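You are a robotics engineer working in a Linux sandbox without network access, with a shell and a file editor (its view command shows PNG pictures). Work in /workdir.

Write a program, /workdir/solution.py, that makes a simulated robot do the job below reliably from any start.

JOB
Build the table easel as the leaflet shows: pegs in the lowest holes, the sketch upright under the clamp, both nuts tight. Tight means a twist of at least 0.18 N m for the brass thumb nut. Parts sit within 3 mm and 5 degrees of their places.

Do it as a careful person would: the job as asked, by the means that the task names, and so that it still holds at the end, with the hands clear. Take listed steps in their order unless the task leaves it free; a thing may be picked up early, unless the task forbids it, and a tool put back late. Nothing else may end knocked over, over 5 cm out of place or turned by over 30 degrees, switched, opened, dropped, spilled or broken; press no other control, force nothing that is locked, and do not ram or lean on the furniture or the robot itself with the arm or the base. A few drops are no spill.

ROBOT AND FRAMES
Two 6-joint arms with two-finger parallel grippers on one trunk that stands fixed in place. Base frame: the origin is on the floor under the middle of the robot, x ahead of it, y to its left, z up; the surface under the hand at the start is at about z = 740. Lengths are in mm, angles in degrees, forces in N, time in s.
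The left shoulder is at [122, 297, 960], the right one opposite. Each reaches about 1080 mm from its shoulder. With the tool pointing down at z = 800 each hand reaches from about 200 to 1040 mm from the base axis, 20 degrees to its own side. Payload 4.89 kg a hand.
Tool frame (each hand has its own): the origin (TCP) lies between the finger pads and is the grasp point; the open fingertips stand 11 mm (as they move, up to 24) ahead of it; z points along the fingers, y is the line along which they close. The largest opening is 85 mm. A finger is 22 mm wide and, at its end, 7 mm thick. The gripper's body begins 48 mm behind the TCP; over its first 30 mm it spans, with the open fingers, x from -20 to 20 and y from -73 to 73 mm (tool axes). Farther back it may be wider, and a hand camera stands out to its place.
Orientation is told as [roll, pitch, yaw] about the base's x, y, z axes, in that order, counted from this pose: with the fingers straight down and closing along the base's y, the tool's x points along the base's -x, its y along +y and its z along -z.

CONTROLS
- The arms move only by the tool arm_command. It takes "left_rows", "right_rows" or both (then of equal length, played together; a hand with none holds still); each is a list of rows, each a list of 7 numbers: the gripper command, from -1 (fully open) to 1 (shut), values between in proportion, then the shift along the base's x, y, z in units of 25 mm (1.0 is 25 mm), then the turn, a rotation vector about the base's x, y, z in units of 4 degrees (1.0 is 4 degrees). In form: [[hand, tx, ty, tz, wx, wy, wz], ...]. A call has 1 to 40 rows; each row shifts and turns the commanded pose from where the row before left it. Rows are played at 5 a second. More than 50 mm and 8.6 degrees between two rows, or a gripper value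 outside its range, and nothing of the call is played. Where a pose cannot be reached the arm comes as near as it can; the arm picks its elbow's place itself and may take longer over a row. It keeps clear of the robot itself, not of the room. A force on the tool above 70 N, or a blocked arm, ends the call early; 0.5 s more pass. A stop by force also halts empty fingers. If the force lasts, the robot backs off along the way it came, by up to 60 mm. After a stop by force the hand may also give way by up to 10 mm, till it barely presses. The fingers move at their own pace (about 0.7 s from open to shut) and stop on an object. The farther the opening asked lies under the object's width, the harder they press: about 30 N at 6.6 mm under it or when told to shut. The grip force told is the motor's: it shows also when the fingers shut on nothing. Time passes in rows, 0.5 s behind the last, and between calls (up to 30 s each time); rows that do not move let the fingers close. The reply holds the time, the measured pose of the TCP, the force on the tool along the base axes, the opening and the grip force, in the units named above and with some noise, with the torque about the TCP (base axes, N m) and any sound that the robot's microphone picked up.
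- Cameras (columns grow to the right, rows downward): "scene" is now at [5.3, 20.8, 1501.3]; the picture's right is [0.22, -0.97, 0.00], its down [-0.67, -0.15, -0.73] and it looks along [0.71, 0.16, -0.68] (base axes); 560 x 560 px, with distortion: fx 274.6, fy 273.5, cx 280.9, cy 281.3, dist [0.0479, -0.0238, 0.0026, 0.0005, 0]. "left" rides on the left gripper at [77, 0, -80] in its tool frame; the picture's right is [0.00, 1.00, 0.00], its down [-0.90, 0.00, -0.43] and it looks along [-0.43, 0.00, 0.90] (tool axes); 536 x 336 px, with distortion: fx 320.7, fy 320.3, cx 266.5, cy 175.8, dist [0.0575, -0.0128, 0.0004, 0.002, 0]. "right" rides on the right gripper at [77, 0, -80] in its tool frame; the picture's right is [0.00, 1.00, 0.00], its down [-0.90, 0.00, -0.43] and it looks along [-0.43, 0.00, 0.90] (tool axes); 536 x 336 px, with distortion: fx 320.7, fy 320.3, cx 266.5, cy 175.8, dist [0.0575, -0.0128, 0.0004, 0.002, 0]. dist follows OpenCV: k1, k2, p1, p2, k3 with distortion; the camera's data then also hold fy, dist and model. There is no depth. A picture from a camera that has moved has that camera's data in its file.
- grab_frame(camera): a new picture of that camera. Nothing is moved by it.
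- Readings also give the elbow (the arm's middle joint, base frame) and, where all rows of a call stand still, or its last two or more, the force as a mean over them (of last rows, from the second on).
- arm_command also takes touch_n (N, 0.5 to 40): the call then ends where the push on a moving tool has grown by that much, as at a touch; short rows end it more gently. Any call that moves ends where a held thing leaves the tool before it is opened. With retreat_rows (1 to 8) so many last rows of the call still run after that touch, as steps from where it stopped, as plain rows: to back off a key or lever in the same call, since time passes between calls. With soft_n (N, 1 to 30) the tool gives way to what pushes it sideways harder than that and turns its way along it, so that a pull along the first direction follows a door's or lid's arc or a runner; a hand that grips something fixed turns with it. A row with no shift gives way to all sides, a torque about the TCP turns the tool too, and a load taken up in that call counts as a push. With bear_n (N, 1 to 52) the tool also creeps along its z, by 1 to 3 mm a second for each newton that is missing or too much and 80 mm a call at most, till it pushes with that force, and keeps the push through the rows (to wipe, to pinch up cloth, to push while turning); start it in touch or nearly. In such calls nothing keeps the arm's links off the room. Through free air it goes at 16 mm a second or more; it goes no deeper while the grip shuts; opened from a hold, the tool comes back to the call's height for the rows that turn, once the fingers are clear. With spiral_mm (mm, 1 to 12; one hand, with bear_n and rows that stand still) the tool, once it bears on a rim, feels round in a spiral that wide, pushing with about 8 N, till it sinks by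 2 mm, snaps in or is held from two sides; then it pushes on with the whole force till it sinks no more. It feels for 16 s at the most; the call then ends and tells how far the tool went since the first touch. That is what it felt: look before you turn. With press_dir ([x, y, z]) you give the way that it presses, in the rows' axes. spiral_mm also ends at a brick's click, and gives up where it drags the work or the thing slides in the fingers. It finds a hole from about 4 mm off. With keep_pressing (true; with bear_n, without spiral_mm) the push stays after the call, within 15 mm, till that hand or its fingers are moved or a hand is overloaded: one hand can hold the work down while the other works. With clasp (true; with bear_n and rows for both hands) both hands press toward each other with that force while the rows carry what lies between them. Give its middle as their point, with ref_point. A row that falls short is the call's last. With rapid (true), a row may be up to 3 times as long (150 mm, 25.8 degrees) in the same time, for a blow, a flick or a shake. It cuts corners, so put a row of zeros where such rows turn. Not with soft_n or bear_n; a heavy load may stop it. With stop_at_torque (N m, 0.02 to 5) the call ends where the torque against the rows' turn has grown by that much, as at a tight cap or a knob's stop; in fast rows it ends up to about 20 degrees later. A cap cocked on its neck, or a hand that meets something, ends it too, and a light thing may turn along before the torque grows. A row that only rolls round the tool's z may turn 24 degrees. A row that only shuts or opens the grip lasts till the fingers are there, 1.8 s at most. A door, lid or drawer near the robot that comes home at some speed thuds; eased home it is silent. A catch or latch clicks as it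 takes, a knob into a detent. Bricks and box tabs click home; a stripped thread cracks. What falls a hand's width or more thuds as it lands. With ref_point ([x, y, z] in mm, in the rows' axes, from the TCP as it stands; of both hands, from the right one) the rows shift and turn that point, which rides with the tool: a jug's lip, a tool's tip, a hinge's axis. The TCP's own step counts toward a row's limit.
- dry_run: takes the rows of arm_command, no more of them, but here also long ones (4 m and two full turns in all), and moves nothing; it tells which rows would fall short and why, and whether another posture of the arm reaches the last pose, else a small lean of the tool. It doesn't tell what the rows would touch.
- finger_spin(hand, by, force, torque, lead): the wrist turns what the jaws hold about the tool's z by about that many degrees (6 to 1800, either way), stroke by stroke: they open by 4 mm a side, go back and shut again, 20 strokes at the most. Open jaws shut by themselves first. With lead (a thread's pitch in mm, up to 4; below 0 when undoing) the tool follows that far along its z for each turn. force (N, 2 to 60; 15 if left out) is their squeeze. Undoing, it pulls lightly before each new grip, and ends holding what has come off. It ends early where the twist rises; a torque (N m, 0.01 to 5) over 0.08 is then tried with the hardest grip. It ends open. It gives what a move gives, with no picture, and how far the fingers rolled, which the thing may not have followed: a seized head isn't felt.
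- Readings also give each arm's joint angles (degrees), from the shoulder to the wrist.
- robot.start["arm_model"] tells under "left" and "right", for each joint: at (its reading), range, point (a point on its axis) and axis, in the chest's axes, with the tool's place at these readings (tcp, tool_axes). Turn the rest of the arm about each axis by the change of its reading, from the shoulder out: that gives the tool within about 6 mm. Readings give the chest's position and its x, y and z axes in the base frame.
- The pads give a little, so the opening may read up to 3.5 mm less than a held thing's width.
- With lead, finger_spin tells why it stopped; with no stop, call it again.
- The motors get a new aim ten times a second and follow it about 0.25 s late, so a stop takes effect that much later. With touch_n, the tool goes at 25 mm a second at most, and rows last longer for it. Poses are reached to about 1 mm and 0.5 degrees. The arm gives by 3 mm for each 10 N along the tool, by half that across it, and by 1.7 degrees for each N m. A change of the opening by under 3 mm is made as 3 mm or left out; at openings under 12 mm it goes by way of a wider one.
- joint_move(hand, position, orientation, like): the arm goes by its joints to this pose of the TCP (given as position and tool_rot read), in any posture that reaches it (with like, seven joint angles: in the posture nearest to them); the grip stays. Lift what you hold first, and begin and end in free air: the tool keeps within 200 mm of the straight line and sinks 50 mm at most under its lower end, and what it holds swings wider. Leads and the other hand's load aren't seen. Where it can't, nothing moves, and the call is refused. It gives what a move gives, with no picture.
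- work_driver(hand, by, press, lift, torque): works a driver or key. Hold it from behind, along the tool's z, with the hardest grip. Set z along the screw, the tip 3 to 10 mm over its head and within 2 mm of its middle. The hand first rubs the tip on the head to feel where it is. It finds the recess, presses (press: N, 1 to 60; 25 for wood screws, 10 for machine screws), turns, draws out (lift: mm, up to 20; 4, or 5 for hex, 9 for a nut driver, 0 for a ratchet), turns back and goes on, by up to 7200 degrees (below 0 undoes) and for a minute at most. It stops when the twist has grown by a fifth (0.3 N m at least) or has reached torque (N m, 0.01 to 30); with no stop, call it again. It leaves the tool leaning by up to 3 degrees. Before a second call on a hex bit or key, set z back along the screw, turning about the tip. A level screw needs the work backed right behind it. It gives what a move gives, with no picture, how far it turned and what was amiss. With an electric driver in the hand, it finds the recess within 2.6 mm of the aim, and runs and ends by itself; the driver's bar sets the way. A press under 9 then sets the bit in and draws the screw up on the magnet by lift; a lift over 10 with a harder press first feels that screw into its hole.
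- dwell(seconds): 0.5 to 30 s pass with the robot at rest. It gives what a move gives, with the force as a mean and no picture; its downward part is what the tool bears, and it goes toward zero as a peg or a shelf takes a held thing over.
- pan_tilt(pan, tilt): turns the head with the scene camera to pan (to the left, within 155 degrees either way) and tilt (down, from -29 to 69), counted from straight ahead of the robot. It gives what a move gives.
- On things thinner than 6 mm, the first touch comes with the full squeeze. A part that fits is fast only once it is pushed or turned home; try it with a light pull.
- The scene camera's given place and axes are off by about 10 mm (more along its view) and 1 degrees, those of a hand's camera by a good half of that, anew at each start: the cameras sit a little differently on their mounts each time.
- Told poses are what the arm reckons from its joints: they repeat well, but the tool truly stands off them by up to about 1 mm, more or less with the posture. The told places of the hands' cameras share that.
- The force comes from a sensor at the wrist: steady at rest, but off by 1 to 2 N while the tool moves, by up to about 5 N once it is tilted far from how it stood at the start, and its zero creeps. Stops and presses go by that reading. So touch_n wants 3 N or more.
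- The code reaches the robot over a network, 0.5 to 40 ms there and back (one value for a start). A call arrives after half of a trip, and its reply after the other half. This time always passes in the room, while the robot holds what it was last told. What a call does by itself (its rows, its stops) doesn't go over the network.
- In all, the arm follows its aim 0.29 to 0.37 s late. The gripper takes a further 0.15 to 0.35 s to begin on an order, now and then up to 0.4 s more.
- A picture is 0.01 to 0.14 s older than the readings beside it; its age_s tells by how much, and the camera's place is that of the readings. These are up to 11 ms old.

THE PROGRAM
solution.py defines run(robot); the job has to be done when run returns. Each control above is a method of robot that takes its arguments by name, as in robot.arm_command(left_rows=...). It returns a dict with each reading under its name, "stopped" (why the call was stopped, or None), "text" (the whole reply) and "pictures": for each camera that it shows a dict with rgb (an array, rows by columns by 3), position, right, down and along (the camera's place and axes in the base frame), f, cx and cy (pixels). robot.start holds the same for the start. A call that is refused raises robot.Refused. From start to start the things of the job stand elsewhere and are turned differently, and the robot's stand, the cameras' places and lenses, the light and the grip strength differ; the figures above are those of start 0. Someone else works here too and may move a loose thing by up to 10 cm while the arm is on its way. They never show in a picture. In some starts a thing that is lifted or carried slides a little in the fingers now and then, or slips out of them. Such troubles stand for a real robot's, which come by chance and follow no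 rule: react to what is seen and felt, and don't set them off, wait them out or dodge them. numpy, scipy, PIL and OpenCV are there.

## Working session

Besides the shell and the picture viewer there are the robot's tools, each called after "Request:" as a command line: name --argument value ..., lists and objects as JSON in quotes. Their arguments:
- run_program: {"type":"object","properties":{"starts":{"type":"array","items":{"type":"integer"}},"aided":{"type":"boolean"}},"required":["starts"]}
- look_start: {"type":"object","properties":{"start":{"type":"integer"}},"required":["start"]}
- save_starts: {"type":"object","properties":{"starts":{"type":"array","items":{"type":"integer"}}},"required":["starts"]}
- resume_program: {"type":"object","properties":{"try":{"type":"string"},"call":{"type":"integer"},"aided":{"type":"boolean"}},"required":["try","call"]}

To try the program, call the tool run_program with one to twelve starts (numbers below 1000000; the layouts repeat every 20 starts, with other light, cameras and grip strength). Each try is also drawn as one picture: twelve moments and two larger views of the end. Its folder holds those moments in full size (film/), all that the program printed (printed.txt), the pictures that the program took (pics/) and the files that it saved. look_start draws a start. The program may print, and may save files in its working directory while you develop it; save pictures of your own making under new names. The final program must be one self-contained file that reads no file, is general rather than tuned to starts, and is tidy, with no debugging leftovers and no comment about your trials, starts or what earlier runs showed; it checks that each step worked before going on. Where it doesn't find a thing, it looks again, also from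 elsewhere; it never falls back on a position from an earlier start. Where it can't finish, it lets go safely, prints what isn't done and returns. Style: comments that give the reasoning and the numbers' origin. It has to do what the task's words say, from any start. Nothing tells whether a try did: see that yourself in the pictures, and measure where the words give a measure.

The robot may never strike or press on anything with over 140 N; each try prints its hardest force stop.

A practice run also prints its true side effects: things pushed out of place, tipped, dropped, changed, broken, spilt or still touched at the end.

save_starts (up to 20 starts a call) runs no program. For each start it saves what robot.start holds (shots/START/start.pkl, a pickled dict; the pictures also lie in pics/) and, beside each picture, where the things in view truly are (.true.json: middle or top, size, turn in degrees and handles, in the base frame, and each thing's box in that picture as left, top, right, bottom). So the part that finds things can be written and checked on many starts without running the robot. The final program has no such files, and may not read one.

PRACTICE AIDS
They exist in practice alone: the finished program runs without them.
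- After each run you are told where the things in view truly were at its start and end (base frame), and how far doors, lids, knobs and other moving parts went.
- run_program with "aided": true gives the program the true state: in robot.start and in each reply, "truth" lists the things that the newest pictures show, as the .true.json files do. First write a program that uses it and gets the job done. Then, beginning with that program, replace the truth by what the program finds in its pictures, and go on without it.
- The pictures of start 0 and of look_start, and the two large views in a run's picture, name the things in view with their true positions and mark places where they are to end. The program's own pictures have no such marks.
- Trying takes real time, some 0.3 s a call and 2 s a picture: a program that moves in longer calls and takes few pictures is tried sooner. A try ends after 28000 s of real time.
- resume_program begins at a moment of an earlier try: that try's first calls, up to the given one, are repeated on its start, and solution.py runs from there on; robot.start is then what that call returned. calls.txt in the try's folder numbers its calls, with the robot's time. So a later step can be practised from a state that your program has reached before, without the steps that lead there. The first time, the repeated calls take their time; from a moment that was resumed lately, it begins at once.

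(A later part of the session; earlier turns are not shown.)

Request:
resume_program --try "020_start39" --call 301

```text
start 39: the program ran to its end; ended at 585 s after 47 calls; force stops 0; side effects: none; picture: runs/022_start39/film.png
truly, at the start (base frame, mm): easel base middle [619.0, 77.0, 770.0], turned -84.0 degrees; canvas ledge middle [652.0, 422.0, 749.0], turned -89.0 degrees; sketched canvas middle [764.0, -170.0, 811.0], turned -86.0 degrees; canvas clamp middle [730.0, 357.0, 749.0], turned -86.0 degrees; top rail middle [791.0, 379.0, 746.0], turned -89.0 degrees; steel water cup middle [474.0, -3.0, 765.0], turned -31.0 degrees; easel upright middle [508.0, 367.0, 748.0], turned 3.0 degrees; ledge peg middle [800.0, 62.0, 764.0], turned -117.0 degrees; brass washer middle [546.0, -106.0, 769.0], turned -85.0 degrees; easel upright middle [575.0, 371.0, 748.0], turned -4.0 degrees; ledge peg middle [917.0, -122.0, 764.0], turned 40.0 degrees; brass washer middle [550.0, -161.0, 769.0], turned -85.0 degrees; brass thumb nut middle [552.0, -236.0, 767.0], turned -85.0 degrees; brass thumb nut middle [608.0, -232.0, 767.0], turned -85.0 degrees; small parts block middle [575.0, -174.0, 754.0], turned -85.0 degrees; canvas holder middle [764.0, -170.0, 755.0], turned -86.0 degrees
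truly, at the end (base frame, mm): easel base middle [629.0, 79.0, 770.0], turned -83.0 degrees; canvas ledge middle [658.0, 82.0, 845.0], turned -83.0 degrees; sketched canvas middle [664.0, 79.0, 912.0], turned -83.0 degrees; canvas clamp middle [682.0, 84.0, 976.0], turned -83.0 degrees; top rail middle [696.0, 85.0, 999.0], turned 96.0 degrees; steel water cup middle [474.0, -3.0, 765.0], turned -31.0 degrees; easel upright middle [682.0, 24.0, 888.0], turned -83.0 degrees; easel upright middle [668.0, 144.0, 888.0], turned -83.0 degrees; brass washer middle [704.0, 27.0, 1006.0], turned -151.0 degrees; brass thumb nut middle [553.0, -236.0, 767.0], turned -86.0 degrees; brass thumb nut middle [608.0, -231.0, 767.0], turned -86.0 degrees; canvas holder middle [764.0, -170.0, 755.0], turned -86.0 degrees; small parts block middle [576.0, -174.0, 754.0], turned -86.0 degrees
[ 0.04 -0.37  0.12 -0.1  -0.1  -0.09] 20.80 24.50 [-0.18  0.21  0.41]
 534.4   arrived 0.69 0.32
 534.4   in hand [-0.57 -0.01  1.65  0.    0.03  0.  ] 0.69
 534.4   easel [ 1.02  0.74  0.02  0.    0.   -0.03] 0.88
 534.4   mate [-0.02  0.06  0.02 -0.05 -0.03 -0.  ] 0.89 top [-0.13  0.26  0.02]
 536.0   in hand [-0.49 -0.    0.65  0.    0.01  0.  ] 0.69
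 536.0   mate [-0.   -0.01  0.01 -0.   -0.   -0.  ] 0.88 top [-0.13  0.27  0.02]
 538.0   in hand [-0.26 -0.03  0.35  0.    0.01  0.  ] 0.71
 538.0   mate [-0.02 -0.02  0.12 -0.02 -0.01 -0.  ] 0.91 top [-0.21  0.31  0.14]
 543.9      [ 0.33  0.18 11.48 -0.34  0.06  0.24] [0. 0. 0.] [0. 0. 0.] 20.80 
 544.8      [-0.42  0.01  9.4  -0.34  0.06  0.24] [ 0.58  0.44 -0.09] [-0.05  0.09 -0.01] 20.80 
 545.7      [-0.6   0.08  6.62 -0.34  0.06  0.24] [ 0.72  1.53 -0.17] [-0.16  0.07  0.  ] 20.80 
 546.6      [-0.11 -0.02  3.97 -0.34  0.06  0.24] [ 0.43  1.06 -0.02] [-0.14  0.07 -0.01] 20.80 
 550.9   easel [ 0.74  0.17  0.25  0.    0.   -0.02] 0.78
 550.9   result [ 0.4  -0.92  0.57  0.29  0.04 -0.  ] 0.84
 550.9 == checkpoint 12
 550.9 take washer left merit -7.2 cost 0.0 opening 43
 556.8   arrived 1.22 0.29
 556.8 sight washer [-1.67  1.13 -0.22  0.    0.    0.  ] 0.86
 559.8   down [-0.26  0.64 -0.53  0.2  -0.1  -0.19] [-0.7 -0.3  0.7] None 
 561.9   shut [-0.26  0.64 -0.53  0.2  -0.1  -0.19] 19.50 23.60 [-0.78  0.3   2.08]
 567.3   arrived 1.37 0.20
 567.3   in hand [-1.18 -0.02  1.74 -0.    0.06 -0.  ] 0.93
 567.3   easel [-2.51 -0.35 -0.12 -0.   -0.   -0.11] 0.93
 567.3   mate [ 0.03 -0.    0.    0.04  0.03 -0.  ] 0.78 top [ 0.15 -0.16  0.  ]
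 568.9   in hand [-0.69  0.01  1.02 -0.    0.04 -0.  ] 0.91
 568.9   mate [-0.01  0.03 -0.15 -0.02 -0.01 -0.  ] 0.83 top [ 0.12 -0.06 -0.15]
 570.9   in hand [-0.21 -0.    0.32 -0.    0.01  0.  ] 0.85
 570.9   mate [-0.04 -0.01 -0.3   0.03 -0.04  0.  ] 0.81 top [-0.06 -0.18 -0.46]
 576.9      [ 0.53 -0.37 11.5  -0.14 -0.09  0.08] [0. 0. 0.] [0. 0. 0.] 19.50 
 577.8      [ 0.11 -0.11  9.45 -0.14 -0.09  0.08] [ 0.34 -0.48  0.81] [0.07 0.07 0.01] 19.50 
 578.7      [ 0.74 -0.52  6.97 -0.14 -0.09  0.08] [ 0.03 -0.26  0.38] [ 0.03  0.02 -0.  ] 19.50 
 579.6      [-0.01 -0.28  4.67 -0.14 -0.09  0.08] [ 1.04 -0.64 -0.03] [0.09 0.17 0.01] 19.50 
 580.5      [ 0.64 -0.31  0.59 -0.05 -0.13  0.06] [ 0.64 -0.59  0.25] [0.08 0.12 0.01] 19.50 
 584.5   easel [ 0.16  0.17  0.03 -0.   -0.   -0.13] 0.92
 584.5   result [-0.12  1.13 -1.6  -0.22  0.1   0.  ] 0.93
 584.5 == checkpoint 13
```

```bash
cd /workdir/dev; cat > vw.py <<'E'
# offline access to the views kept by a dev run
import pickle,glob,offline
g=offline.load('x_dev.py'); globals().update({k:v for k,v in g.items() if not k.startswith('__')})
g['log']=lambda *a:print(*[('%.2f'%x if isinstance(x,float) else x) for x in a]); g['extra']=lambda a:''
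def load(run,n):
    d=pickle.load(open(glob.glob(f'/workdir/runs/{run}*/v{n:03d}.pkl')[0] if isinstance(n,int) else n,'rb'))
    W=Job(offline.FakeRobot(0)); a=W.arms[d['side']=='right']; DEV['W']=W
    a.mount,a.teal,a.pose,a.aim,a.width,a.opening=d['mount'],d['teal'],d['tool'],d['tool'],d['width'],d['width']
    W.table,W.top=d['table'],d['top']
    for k,p,pl,h in d['things']:
        t=Thing(k,p); t.place,t.held=pl,h; W.things.append(t)
        if k=='base': W.base=t
        if h is not None: a.load=t
    W.solids()
    return W,a,View(d,a)
def zoom(v,things,at,half=45,s=7,screens=()):
    c=v.project(at)[0].round().astype(int); x0,y0=np.clip(c-half,0,v.size-2*half)
    im=cv2.resize(np.ascontiguousarray(v.rgb[y0:y0+2*half,x0:x0+2*half,::-1]),None,fx=s,fy=s,interpolation=cv2.INTER_CUBIC)
    for th in things:
        t=Trace(v,th.shape,inv(v.pose)@th.pose,[*screens,*[b for o in things if o is not th for b in o.solids()]]).search(2.5); m=t.match(np.zeros(len(t.uv)),1)[0]
        for p,mm in zip(t.uv,m): cv2.circle(im,tuple((((p-[x0,y0]+.5)*s-.5)*16).round().astype(int)),26,(0,255,0) if abs(mm)<.7 else (255,0,0) if abs(mm)<2 else (0,0,255),-1,cv2.LINE_AA,4)
    return im
E
python3 - <<'E'
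from vw import *
from mont import mont
ims=[]
for n in (1,3,5,6,8,10):
    W,a,v=load('022',n)
    t=a.load or min([t for t in W.things if t.kind=='washer'],key=lambda t:gap(t.pose,a.pose)[0])
    print(n,a.width,t.held is not None and t.held[:3,3])
    ims.append(zoom(v,[t]+W.built(['upright','rail']),t.pose[:3,3]+[0,0,-5*(t.held is not None)],50,6))
mont(ims,'/workdir/m0.png',3,1)
E
```

```text
1 43.2 False
3 20.8 [-0.57 -0.01 22.87]
5 32.8 False
6 42.9 False
8 19.5 [-0.87 -0.02 23.61]
10 32.8 False
```

View /workdir/m0.png

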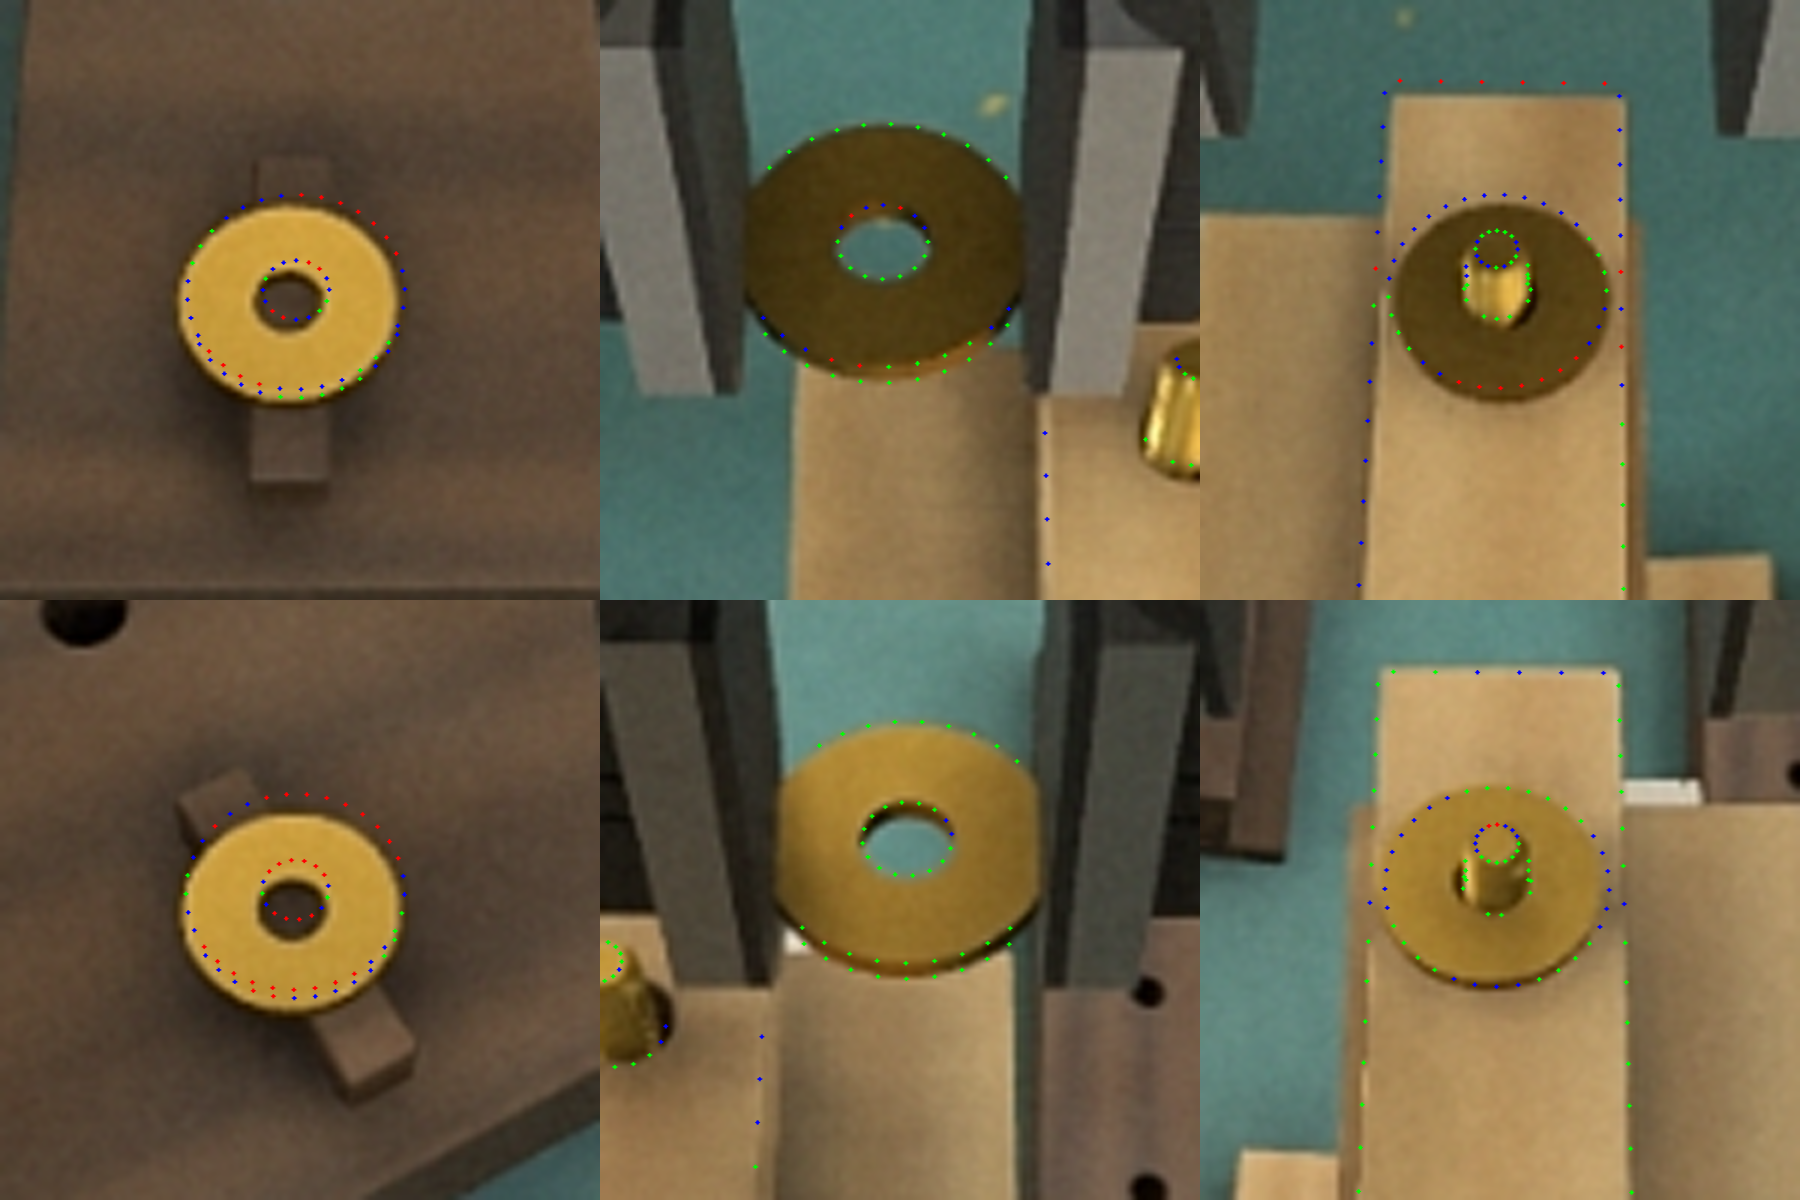

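```bash
cd /workdir/dev; grep -n "" /workdir/runs/022_start39/calls.txt | tail -28 | head -12; cat > y2.py <<'E'
def run(robot):
    job=Job(robot); DEV['W']=job; restore(job,pickle.loads(base64.b64decode(RESUME)))
    L,R=job.arms
    def side(name):
        d=unit((.45,.75,-.48))
        P=np.array([560,230,1130.])
        T=np.eye(4); x=-d; y=unit(np.cross(-Z,x)); T[:3,:3]=np.array([x,y,np.cross(x,y)]).T
        if job.route(L,moved(T,P)) is None: T=T@rz(180)
        T=moved(T,P-apply(T,(0,0,23))); job.travel(L,T)
        C=np.eye(4); r=unit(np.cross(d,Z)); r=-r; C[:3,:3]=np.array([r,np.cross(d,r),d]).T; C[:3,3]=P-d*235
        R.opening=85
        job.travel(R,C@inv(R.mount)); v=R.look()
        t=Thing(L.load.kind,L.pose@L.load.held); pads=Thing('p',L.pose,pad_shape(L.width))
        c=v.project(P)[0].astype(int); im=cv2.resize(v.rgb[c[1]-45:c[1]+45,c[0]-45:c[0]+45,::-1],None,fx=10,fy=10,interpolation=cv2.INTER_CUBIC); cv2.imwrite(name+'.png',im[::-1,::-1])
        log(name,L.width,L.load.held[:3,3],np.linalg.norm(v.pose[:3,3]-P))
    kind,place=STEPS[9]
    among,hold,thing=job.best_way(kind,place); job.take(thing,hold)
    for _ in range(3): job.in_hand(L,L.look())
    side('side')
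E
sed -i 's/log("  shut", off, arm.width/log("  shut", untwist(inv(target) @ arm.pose), arm.width/' p8_hands.py
python3 build.py resume=022_start39:12 y2.py
```

```text
321:321 547.5 s arm_command
322:322 549.4 s arm_command
323:323 550.9 s arm_command
324:324 550.9 s grab_frame
325:325 556.8 s arm_command
326:326 556.9 s grab_frame
327:327 559.8 s arm_command
328:328 561.9 s arm_command
329:329 563.6 s arm_command
330:330 567.3 s arm_command
331:331 567.3 s grab_frame
332:332 568.9 s arm_command
resume at call [['323', '550.9', 's', 'arm_command'], ['324', '550.9', 's', 'grab_frame']] 550.9
1835 lines
```

Request:
resume_program --try "022_start39" --call 324

```text
start 39: the program ran to its end; ended at 571 s after 11 calls; force stops 0; side effects: ez washer1 is still touched; picture: runs/023_start39/film.png
truly, at the start (base frame, mm): easel base middle [619.0, 77.0, 770.0], turned -84.0 degrees; canvas ledge middle [652.0, 422.0, 749.0], turned -89.0 degrees; sketched canvas middle [764.0, -170.0, 811.0], turned -86.0 degrees; canvas clamp middle [730.0, 357.0, 749.0], turned -86.0 degrees; top rail middle [791.0, 379.0, 746.0], turned -89.0 degrees; steel water cup middle [474.0, -3.0, 765.0], turned -31.0 degrees; easel upright middle [508.0, 367.0, 748.0], turned 3.0 degrees; ledge peg middle [800.0, 62.0, 764.0], turned -117.0 degrees; brass washer middle [546.0, -106.0, 769.0], turned -85.0 degrees; easel upright middle [575.0, 371.0, 748.0], turned -4.0 degrees; ledge peg middle [917.0, -122.0, 764.0], turned 40.0 degrees; brass washer middle [550.0, -161.0, 769.0], turned -85.0 degrees; brass thumb nut middle [552.0, -236.0, 767.0], turned -85.0 degrees; brass thumb nut middle [608.0, -232.0, 767.0], turned -85.0 degrees; small parts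 block middle [575.0, -174.0, 754.0], turned -85.0 degrees; canvas holder middle [764.0, -170.0, 755.0], turned -86.0 degrees
truly, at the end (base frame, mm): easel base middle [629.0, 79.0, 770.0], turned -83.0 degrees; canvas ledge middle [658.0, 82.0, 845.0], turned -83.0 degrees; sketched canvas middle [664.0, 79.0, 912.0], turned -83.0 degrees; canvas clamp middle [682.0, 84.0, 976.0], turned -83.0 degrees; top rail middle [696.0, 85.0, 999.0], turned 96.0 degrees; steel water cup middle [474.0, -3.0, 765.0], turned -31.0 degrees; easel upright middle [682.0, 24.0, 888.0], turned -83.0 degrees; brass washer middle [691.0, 145.0, 1006.0], turned 6.0 degrees; easel upright middle [668.0, 143.0, 888.0], turned -83.0 degrees; brass washer middle [561.0, 232.0, 1131.0], turned -11.0 degrees; brass thumb nut middle [552.0, -236.0, 767.0], turned -85.0 degrees; brass thumb nut middle [608.0, -232.0, 767.0], turned -85.0 degrees
 550.9 take washer left merit -7.2 cost 0.0 opening 43
 556.7   arrived 0.90 0.49
 556.7 sight washer [-1.57  1.37 -0.23  0.    0.    0.  ] 0.86
 559.7   down [-0.21 -0.42 -0.23  0.    0.3  -0.39] [-0.3 -0.1  0.8] None 
 561.8   shut [-0.56 -0.47 -1.63  0.    0.2  -0.39] 19.20 23.60 [-0.92  0.01  2.39]
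 563.5   in hand [-0.62 -0.04  1.42  0.01  0.04 -0.  ] 0.93
 563.5   in hand [-0.35 -0.01  0.49  0.01  0.02  0.  ] 0.93
 563.5   in hand [-0.14 -0.    0.2   0.    0.01  0.  ] 0.93
 567.2   arrived 0.82 0.27
 571.3   arrived 1.45 0.19
 571.3 side 19.20 [-1.01 -0.06 23.7 ] 235.59
```

View /workdir/runs/023_start39/side.png

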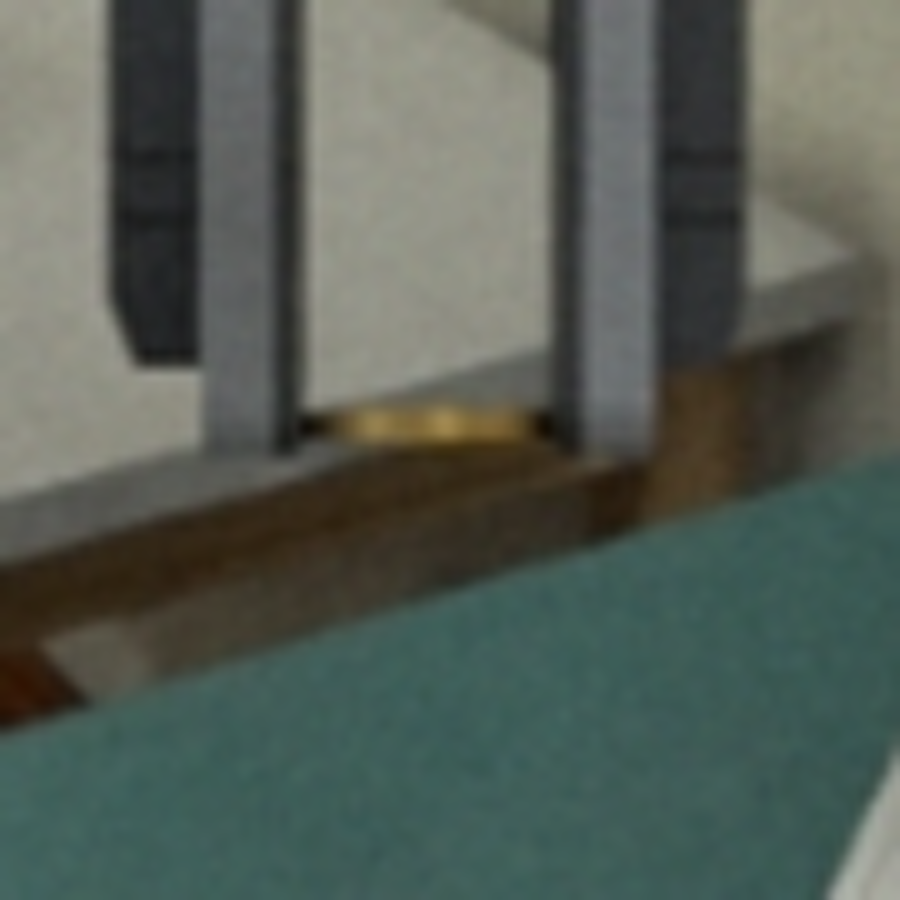

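```bash
cd /workdir/dev; python3 - <<'E'
from ed import *
sub('p8_hands.py','(shift(0, 0, -2.5), 21, 0, 0, 0), (shift(5, 0, -4), 21, 22, 0, 1), (shift(-5, 0, -4), 21, -22, 0, 3),','(shift(0, 0, -4), 21, 0, 0, 0), (shift(5, 0, -5.5), 21, 22, 0, 2), (shift(-5, 0, -5.5), 21, -22, 0, 4),')
sub('p3_parts.py','np.array([4.0, 18.0, 4.0])','np.array([5.0, 18.0, 4.0])')
sub('p9_job.py','Fitting([10], 4.5, 3,','Fitting([10], 6, 3,')
sub('p9_job.py','left < (fitting.stop or -4)','left < -4')
sub('p9_job.py','''        if thing.kind == "nut":
            self.screw(arm)
''','''        if thing.kind == "nut":
            checkpoint(self, 90); shot("on", arm.look(), [thing]); pickle.dump((thing.held, goal), open("nut.pkl", "wb"))  #DEV
            self.screw(arm)
''')
E
python3 build.py strict resume=022_start39:13 stop=14
```

```text
resume at call [['347', '584.5', 's', 'arm_command'], ['348', '584.6', 's', 'grab_frame']] 584.5
1815 lines
```

Request:
resume_program --try "022_start39" --call 348

```text
start 39: the program ran to its end; ended at 782 s after 27 calls; force stops 0; side effects: none; picture: runs/024_start39/film.png
truly, at the start (base frame, mm): easel base middle [619.0, 77.0, 770.0], turned -84.0 degrees; canvas ledge middle [652.0, 422.0, 749.0], turned -89.0 degrees; sketched canvas middle [764.0, -170.0, 811.0], turned -86.0 degrees; canvas clamp middle [730.0, 357.0, 749.0], turned -86.0 degrees; top rail middle [791.0, 379.0, 746.0], turned -89.0 degrees; steel water cup middle [474.0, -3.0, 765.0], turned -31.0 degrees; easel upright middle [508.0, 367.0, 748.0], turned 3.0 degrees; ledge peg middle [800.0, 62.0, 764.0], turned -117.0 degrees; brass washer middle [546.0, -106.0, 769.0], turned -85.0 degrees; easel upright middle [575.0, 371.0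, 748.0], turned -4.0 degrees; ledge peg middle [917.0, -122.0, 764.0], turned 40.0 degrees; brass washer middle [550.0, -161.0, 769.0], turned -85.0 degrees; brass thumb nut middle [552.0, -236.0, 767.0], turned -85.0 degrees; brass thumb nut middle [608.0, -232.0, 767.0], turned -85.0 degrees; small parts block middle [575.0, -174.0, 754.0], turned -85.0 degrees; canvas holder middle [764.0, -170.0, 755.0], turned -86.0 degrees
truly, at the end (base frame, mm): easel base middle [629.0, 79.0, 770.0], turned -83.0 degrees; canvas ledge middle [659.0, 82.0, 845.0], turned -83.0 degrees; sketched canvas middle [663.0, 79.0, 912.0], turned -83.0 degrees; canvas clamp middle [684.0, 85.0, 976.0], turned -83.0 degrees; top rail middle [699.0, 87.0, 998.0], turned 97.0 degrees; steel water cup middle [474.0, -3.0, 765.0], turned -31.0 degrees; easel upright middle [683.0, 25.0, 888.0], turned -83.0 degrees; ledge peg middle [655.0, 22.0, 831.0], turned -152.0 degrees; easel upright middle [669.0, 144.0, 888.0], turned -83.0 degrees; ledge peg middle [641.0, 141.0, 831.0], turned -93.0 degrees; brass thumb nut middle [553.0, -236.0, 767.0], turned -86.0 degrees; brass thumb nut middle [693.0, 147.0, 1014.0], turned -94.0 degrees; easel leaflet middle [955.0, 335.0, 873.0], turned -85.0 degrees
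 584.6 take nut left merit -2.3 cost 0.0 opening 47
 588.2   arrived 1.78 0.10
 588.2 sight nut [-0.7   2.43 -0.38  0.    0.    0.  ] 0.92
 591.2   down [ 0.36 -0.14 -0.52 -0.    0.1   0.01] [-1.2  0.8  0.3] None 
 593.0   shut [ 0.35 -0.04 -0.62 -0.1   0.1   0.01] 26.90 23.80 [-1.05  0.83  0.41]
 599.8   arrived 0.38 0.06
 599.8   in hand [-0.8  -0.03  1.95 -0.01  0.07  0.  ] 0.92
 599.8   easel [ 0.27 -0.3   0.64 -0.   -0.    0.13] 0.82
 599.8   mate [ 0.1   0.17 -0.03  0.06  0.14  0.01] 0.70 top [ 0.61 -0.07 -0.03]
 601.5   in hand [-0.65  0.04  0.96 -0.01  0.06 -0.  ] 0.93
 601.5   mate [-0.46  0.87 -0.04  0.22  0.1   0.02] 0.79 top [ 0.51 -0.05 -0.09]
 603.5   in hand [-0.17 -0.04  0.18  0.01  0.06  0.  ] 0.93
 603.5   mate [-0.3   0.23  0.04  0.07  0.1  -0.  ] 0.86 top [ 0.57 -0.06 -0.09]
 609.5      [ 0.33 -0.53 10.24 -0.04 -0.03  0.19] [0. 0. 0.] [0. 0. 0.] 26.90 
 610.4      [ 0.65  0.2   7.94 -0.04 -0.03  0.19] [ 0.05 -0.67  0.78] [0.09 0.01 0.01] 26.90 
 611.3      [ 0.32 -0.16  4.71 -0.04 -0.03  0.19] [-0.05  1.25  0.45] [-0.13 -0.03  0.02] 26.90 
 612.2      [ 0.46  0.56  3.31  0.06 -0.03  0.19] [ 0.23 -0.17  1.8 ] [0.07 0.04 0.02] 26.90 
 613.1      [ 0.51  0.21  3.23  0.16 -0.03  0.19] [-0.1   0.    7.34] [0.02 0.02 0.01] 26.90 
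 613.1 == checkpoint 90
 677.5     spin [-0.99 -0.37  2.42  0.65  0.53 79.52] 40.80 [-0.53  0.13 -0.94] [ 0.01 -0.07 -0.02] None ['fingers rolled: 980.0', 'strokes: 6']
 741.7     spin [-0.71  1.62  2.62 -0.46  0.19 -0.3 ] 40.30 [-0.85 -0.56  0.22] [ 0.1  -0.15 -0.03] None ['fingers rolled: 900.0', 'strokes: 6']
 779.0     spin [   0.86   -0.26    0.15    0.62    0.22 -108.62] 40.00 [-1.19 -0.46  0.22] [ 0.06 -0.17 -0.01] the twist at the wrist rose to the torque asked for ['fingers rolled: 303.0', 'strokes: 4', 'stopped: the twist at the wrist rose to the torque asked for']
 781.8   easel [-0.05 -0.32  0.24 -0.   -0.    0.22] 0.81
 781.8   result [ 0.11  2.4  -2.21 -0.35  0.36 -0.  ] 0.90
 781.8 == checkpoint 14
```

```bash
cd /workdir/dev; python3 - <<'E'
from vw import *
from mont import mont
ims=[]
for n in (1,2,3,4,5,6):
    W,a,v=load('024',n)
    t=a.load or min([t for t in W.things if t.kind=='nut'],key=lambda t:gap(t.pose,a.pose)[0])
    if n in(1,6):
        mv,e=fit([v],[t],t.pose,(5,5,.01,.01,.01,.01)); t.pose=mv@t.pose
    print(n,a.width,t.held is not None and t.held[:3,3])
    ims.append(zoom(v,[t],t.pose[:3,3]+[0,0,5],60,5))
mont(ims,'/workdir/m0.png',3,1)
E
```

```text
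1 47.7 False
2 26.9 [-0.4   0.   26.14]
3 26.9 [-1.19 -0.03 28.1 ]
4 26.9 [-1.82  0.01 29.06]
5 26.9 [-1.97 -0.03 29.23]
6 36.8 False
```

View /workdir/m0.png

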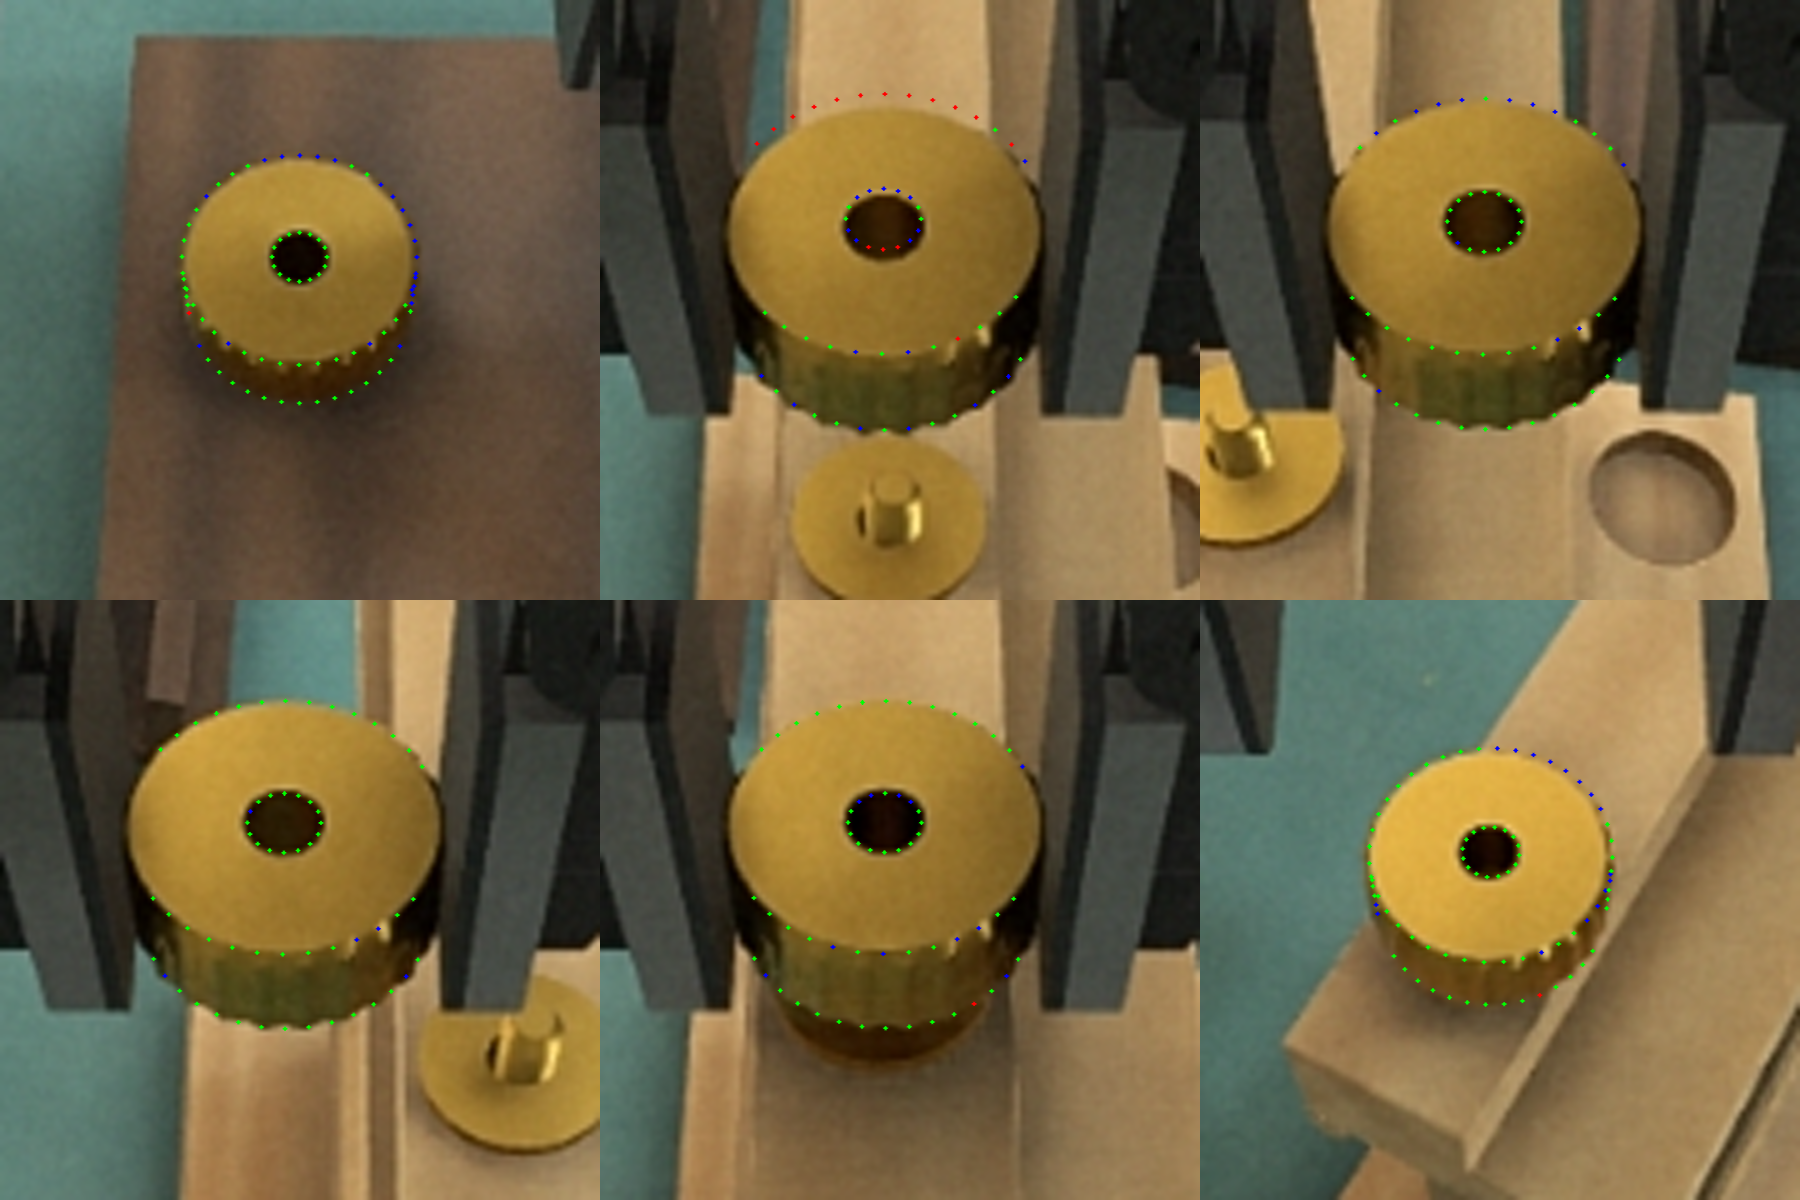

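```bash
cd /workdir/dev; python3 - <<'E'
from vw import *
def nut(top,low,zl,bore):
    s=turned_shape((0,4,14,14),(4,15,25.6,25.6)); s.samples=[]; s.rounds=[]
    s.ring(shift(0,0,15),top,outer=True); s.ring(shift(0,0,15),bore); s.ring(shift(0,0,zl)@FLIP,low,outer=True); s.ring(FLIP,14,outer=True); s.ring(FLIP,bore); s.round(shift(),zl,14,low); s.round(shift(),0,4,14)
    return s
D=[load('024',n) for n in (1,2,6)]
for top,low,zl,bore in [(25.6,25.6,4,6),(25,25.6,4,6),(24.8,26,4.5,6.2),(25,26,4.5,6.2),(24.6,26,4.5,6.2),(24.8,26,5,6.2),(24.8,25.6,4,6.2),(24.8,25,4,6.2)]:
    out=[]
    for W,a,v in D:
        t=a.load or min([t for t in W.things if t.kind=='nut'],key=lambda t:gap(t.pose,a.pose)[0])
        th=Thing('nut',t.pose,nut(top,low,zl,bore))
        mv,e=fit([v],[th],t.pose,(5,5,8,.01,.01,.01),reaches=(8,4,2.5,2.5,2.5)); out+=[untwist(inv(t.pose)@mv@t.pose)[2],e]
    print(top,low,zl,bore,np.array(out))
def washer(d,bore): return turned_shape((0,2,d,d),bore=bore)
D=[load('022',n) for n in (1,6,5,10,2,7)]
for d,bore in [(21,6.4),(20.6,6.4),(20.8,6.6),(21.2,6.4)]:
    out=[]
    for W,a,v in D:
        t=a.load or min([t for t in W.things if t.kind=='washer'],key=lambda t:gap(t.pose,a.pose)[0])
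        th=Thing('nut',t.pose,washer(d,bore))
        mv,e=fit([v],[th],t.pose,(5,5,8,.01,.01,.01),W.solids([t]),reaches=(8,4,2.5,2.5,2.5)); out+=[untwist(inv(t.pose)@mv@t.pose)[2],e]
    print(d,bore,np.array(out))
E
```

```text
25.6 25.6 4 6 [-3.96  0.92 -3.23  0.93 -3.75  0.9 ]
25 25.6 4 6 [-1.23  0.9  -1.87  0.95 -0.93  0.93]
24.8 26 4.5 6.2 [-0.58  0.89 -1.24  0.9  -0.11  0.89]
25 26 4.5 6.2 [-1.53  0.9  -1.72  0.95 -0.99  0.9 ]
24.6 26 4.5 6.2 [ 0.35  0.88 -0.85  0.9   0.75  0.89]
24.8 26 5 6.2 [-0.3   0.9  -0.69  0.9   0.21  0.9 ]
24.8 25.6 4 6.2 [-0.49  0.9  -1.35  0.89 -0.11  0.89]
24.8 25 4 6.2 [ 0.19  0.93 -0.64  0.9   0.33  0.89]
21 6.4 [-1.95  0.9  -2.34  0.83  1.64  0.86 -2.22  0.88 -2.67  0.67 -3.43  0.94]
20.6 6.4 [ 1.11  0.86  0.59  0.89  1.57  0.77  0.56  0.93 -0.7   0.71 -1.58  0.93]
20.8 6.6 [-0.35  0.93 -0.94  0.88  2.86  0.84 -0.9   0.93 -1.71  0.69 -2.62  0.94]
21.2 6.4 [-3.32  0.9  -3.65  0.81  0.45  0.84 -3.63  0.88 -3.64  0.67 -4.4   0.93]
```

```bash
cd /workdir/dev; python3 - <<'E'
from ed import *
sub('p3_parts.py','turned_shape((0, 2, 21, 21), bore=6.4)','turned_shape((0, 2, 20.7, 20.7), bore=6.4)')
sub('p3_parts.py','turned_shape((0, 4, 14, 14), (4, 15, 25.6, 25.6), bore=6.0)','turned_shape((0, 4.5, 14, 14), (4.5, 15, 25.6, 24.8), bore=6.2)')
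sub('p8_hands.py','[(shift(0, 0, 2), 25.6, 0, 0, 0), (shift(0, 0, 2), 25.6, 25, 0, 10)]','[(shift(0, 0, 2), 26.5, 0, 0, 0), (shift(0, 0, 2), 26.5, 25, 0, 10)]')
E
python3 build.py strict resume=024_start39:14
```

```text
resume at call [['374', '781.8', 's', 'arm_command'], ['375', '781.8', 's', 'grab_frame']] 781.8
1815 lines
```

Request:
resume_program --try "024_start39" --call 375

```text
start 39: the program ran to its end; ended at 1013 s after 46 calls; force stops 0; side effects: none; picture: runs/025_start39/film.png
truly, at the start (base frame, mm): easel base middle [619.0, 77.0, 770.0], turned -84.0 degrees; canvas ledge middle [652.0, 422.0, 749.0], turned -89.0 degrees; sketched canvas middle [764.0, -170.0, 811.0], turned -86.0 degrees; canvas clamp middle [730.0, 357.0, 749.0], turned -86.0 degrees; top rail middle [791.0, 379.0, 746.0], turned -89.0 degrees; steel water cup middle [474.0, -3.0, 765.0], turned -31.0 degrees; easel upright middle [508.0, 367.0, 748.0], turned 3.0 degrees; ledge peg middle [800.0, 62.0, 764.0], turned -117.0 degrees; brass washer middle [546.0, -106.0, 769.0], turned -85.0 degrees; easel upright middle [575.0, 371.0, 748.0], turned -4.0 degrees; ledge peg middle [917.0, -122.0, 764.0], turned 40.0 degrees; brass washer middle [550.0, -161.0, 769.0], turned -85.0 degrees; brass thumb nut middle [552.0, -236.0, 767.0], turned -85.0 degrees; brass thumb nut middle [608.0, -232.0, 767.0], turned -85.0 degrees; small parts block middle [575.0, -174.0, 754.0], turned -85.0 degrees; canvas holder middle [764.0, -170.0, 755.0], turned -86.0 degrees
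truly, at the end (base frame, mm): easel base middle [629.0, 79.0, 770.0], turned -83.0 degrees; canvas ledge middle [659.0, 82.0, 845.0], turned -83.0 degrees; sketched canvas middle [665.0, 79.0, 912.0], turned -83.0 degrees; canvas clamp middle [685.0, 85.0, 976.0], turned -83.0 degrees; top rail middle [699.0, 87.0, 998.0], turned 97.0 degrees; steel water cup middle [590.0, -8.0, 774.0], turned -6.0 degrees; easel upright middle [683.0, 25.0, 888.0], turned -84.0 degrees; easel upright middle [669.0, 144.0, 888.0], turned -84.0 degrees; brass thumb nut middle [707.0, 28.0, 1014.0], turned -152.0 degrees; brass thumb nut middle [694.0, 147.0, 1014.0], turned -94.0 degrees
 0.41 -0.03  0.  ] 0.87 top [-0.16 -1.48 -0.14]
 798.8   in hand [-0.25 -0.01  0.32  0.01 -0.01 -0.  ] 0.94
 798.8   mate [-0.02  0.18 -0.07  0.06  0.04  0.01] 0.86 top [-0.11 -1.52 -0.33]
 800.8   in hand [ 0.03 -0.01 -0.02  0.01 -0.02  0.  ] 0.94
 800.8   mate [-0.44  0.25  0.28  0.09  0.17  0.03] 0.85 top [-0.11 -1.5  -0.39]
 806.7      [-0.12  0.68 10.12 -0.04  0.05 -0.06] [0. 0. 0.] [0. 0. 0.] 26.90 
 807.6      [ 0.63  0.3   7.71  0.02  0.03 -3.13] [-0.32  0.61  0.93] [-0.05 -0.02  0.04] 26.90 
 808.5      [ 0.5   0.29  7.63  0.06 -0.02 -6.19] [0.11 0.31 5.1 ] [-0.11 -0.04  0.04] 26.90 
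 808.5 == checkpoint 90
 873.1     spin [ 0.82 -0.84  1.44  0.74 -0.12 19.56] 40.00 [-0.04  0.45 -0.29] [-0.09  0.05  0.01] None ['fingers rolled: 920.0', 'strokes: 6']
 938.1     spin [-0.03  0.47  2.24 -0.58  0.09 -0.39] 41.30 [-1.53 -0.44  0.11] [ 0.03 -0.11 -0.01] None ['fingers rolled: 900.0', 'strokes: 6']
 976.0     spin [ -0.6   -0.21  -0.08  -0.31   0.19 -60.73] 40.30 [-2.02  0.66  0.54] [-0.1  -0.33  0.01] the twist at the wrist rose to the torque asked for ['fingers rolled: 303.0', 'strokes: 4', 'stopped: the twist at the wrist rose to the torque asked for']
 978.8   easel [ 0.38  1.59 -1.46 -0.   -0.    0.01] 0.66
 978.8   result [-1.84 -1.5   3.32  0.32 -0.25 -0.  ] 0.88
 978.8 == checkpoint 15
 978.8 take cup right merit 0.0 cost 0.0 opening 69
 983.0   arrived 0.82 0.33
 986.7   arrived 1.14 0.37
 986.7 sight cup [-0.73 -0.01  0.19  0.   -0.   -0.  ] 0.90
 989.6   down [ 0.13  0.3  -1.04  0.   -0.3   0.2 ] [ 0.6 -0.3  1.1] None 
 991.5   shut [ 0.13  0.3  -1.14  0.1  -0.3   0.2 ] 46.70 23.60 [ 0.65 -0.18  0.99]
 995.2   arrived 0.97 0.23
 995.2   in hand [ 0.37  0.06  0.25 -0.02 -0.01  0.  ] 0.61
 995.2   easel [ 1.59 -0.95  0.13  0.   -0.    0.32] 0.89
 995.2   mate [-0.47 -0.57  0.16 -0.04 -0.15 -0.25] 0.79 top [-0.01  0.   -1.03]
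1001.1      [ 0.17  0.39  5.37 -0.05 -0.05 -0.1 ] [0. 0. 0.] [0. 0. 0.] 46.70 
1002.0      [ 0.24  0.34  2.97 -0.06 -0.05 -3.2 ] [-0.1   0.54  1.1 ] [-0.06 -0.01  0.  ] 46.70 
1002.9      [ 0.13  0.54  0.78 -0.06 -0.05 -6.2 ] [-0.36  0.85  0.8 ] [-0.06 -0.    0.02] 46.70 
1003.8      [ 0.23  0.35 -1.32 -0.07 -0.05 -8.8 ] [0.12 0.5  0.8 ] [-0.05  0.01  0.01] 46.70 
1004.7      [  0.29   0.78  -4.41  -0.08  -0.04 -11.3 ] [0.18 0.57 0.9 ] [0.14 0.05 0.02] 46.70 
1008.8   easel [ 2.43 -1.27  1.61 -0.   -0.   -0.87] 0.56
1008.8   result [ 1.61  0.   -3.43  0.46  0.97  0.07] 0.30
1008.8 == checkpoint 16
1012.9   arrived 1.18 0.28
```

```bash
cd /workdir/dev; python3 - <<'E'
import pickle,numpy as np
for r,k in (('020',11),('024',14),('025',16)):
    P=[p for kk,p,_ in pickle.load(open(f'/workdir/runs/{r}_start39/state_{k}.pkl','rb'))['things'] if kk=='base'][0][:3,:3]; print(k,np.abs(P.T@P-np.eye(3)).max())
from ed import *
between('p1_geometry.py','def inv(T):','def apply','')
sub('p1_geometry.py','X, Y, Z = np.eye(3)\n','X, Y, Z = np.eye(3)\ninv = np.linalg.inv\n')
sub('p9_job.py','RECESS @ shift(0, 0, -4)','RECESS @ shift(0, 0, -9)')
sub('p9_job.py','"cup": Fitting([4], 0, 4,','"cup": Fitting([9], 0, 4,')
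sub('x_dev.py','        t=Thing(k,p); t.place=pl','        p=twist(untwist(p)); t=Thing(k,p); t.place=pl')
E
```

```text
11 2.0640707643071465e-06
14 0.0015034502248024717
16 0.30598991688224386
```

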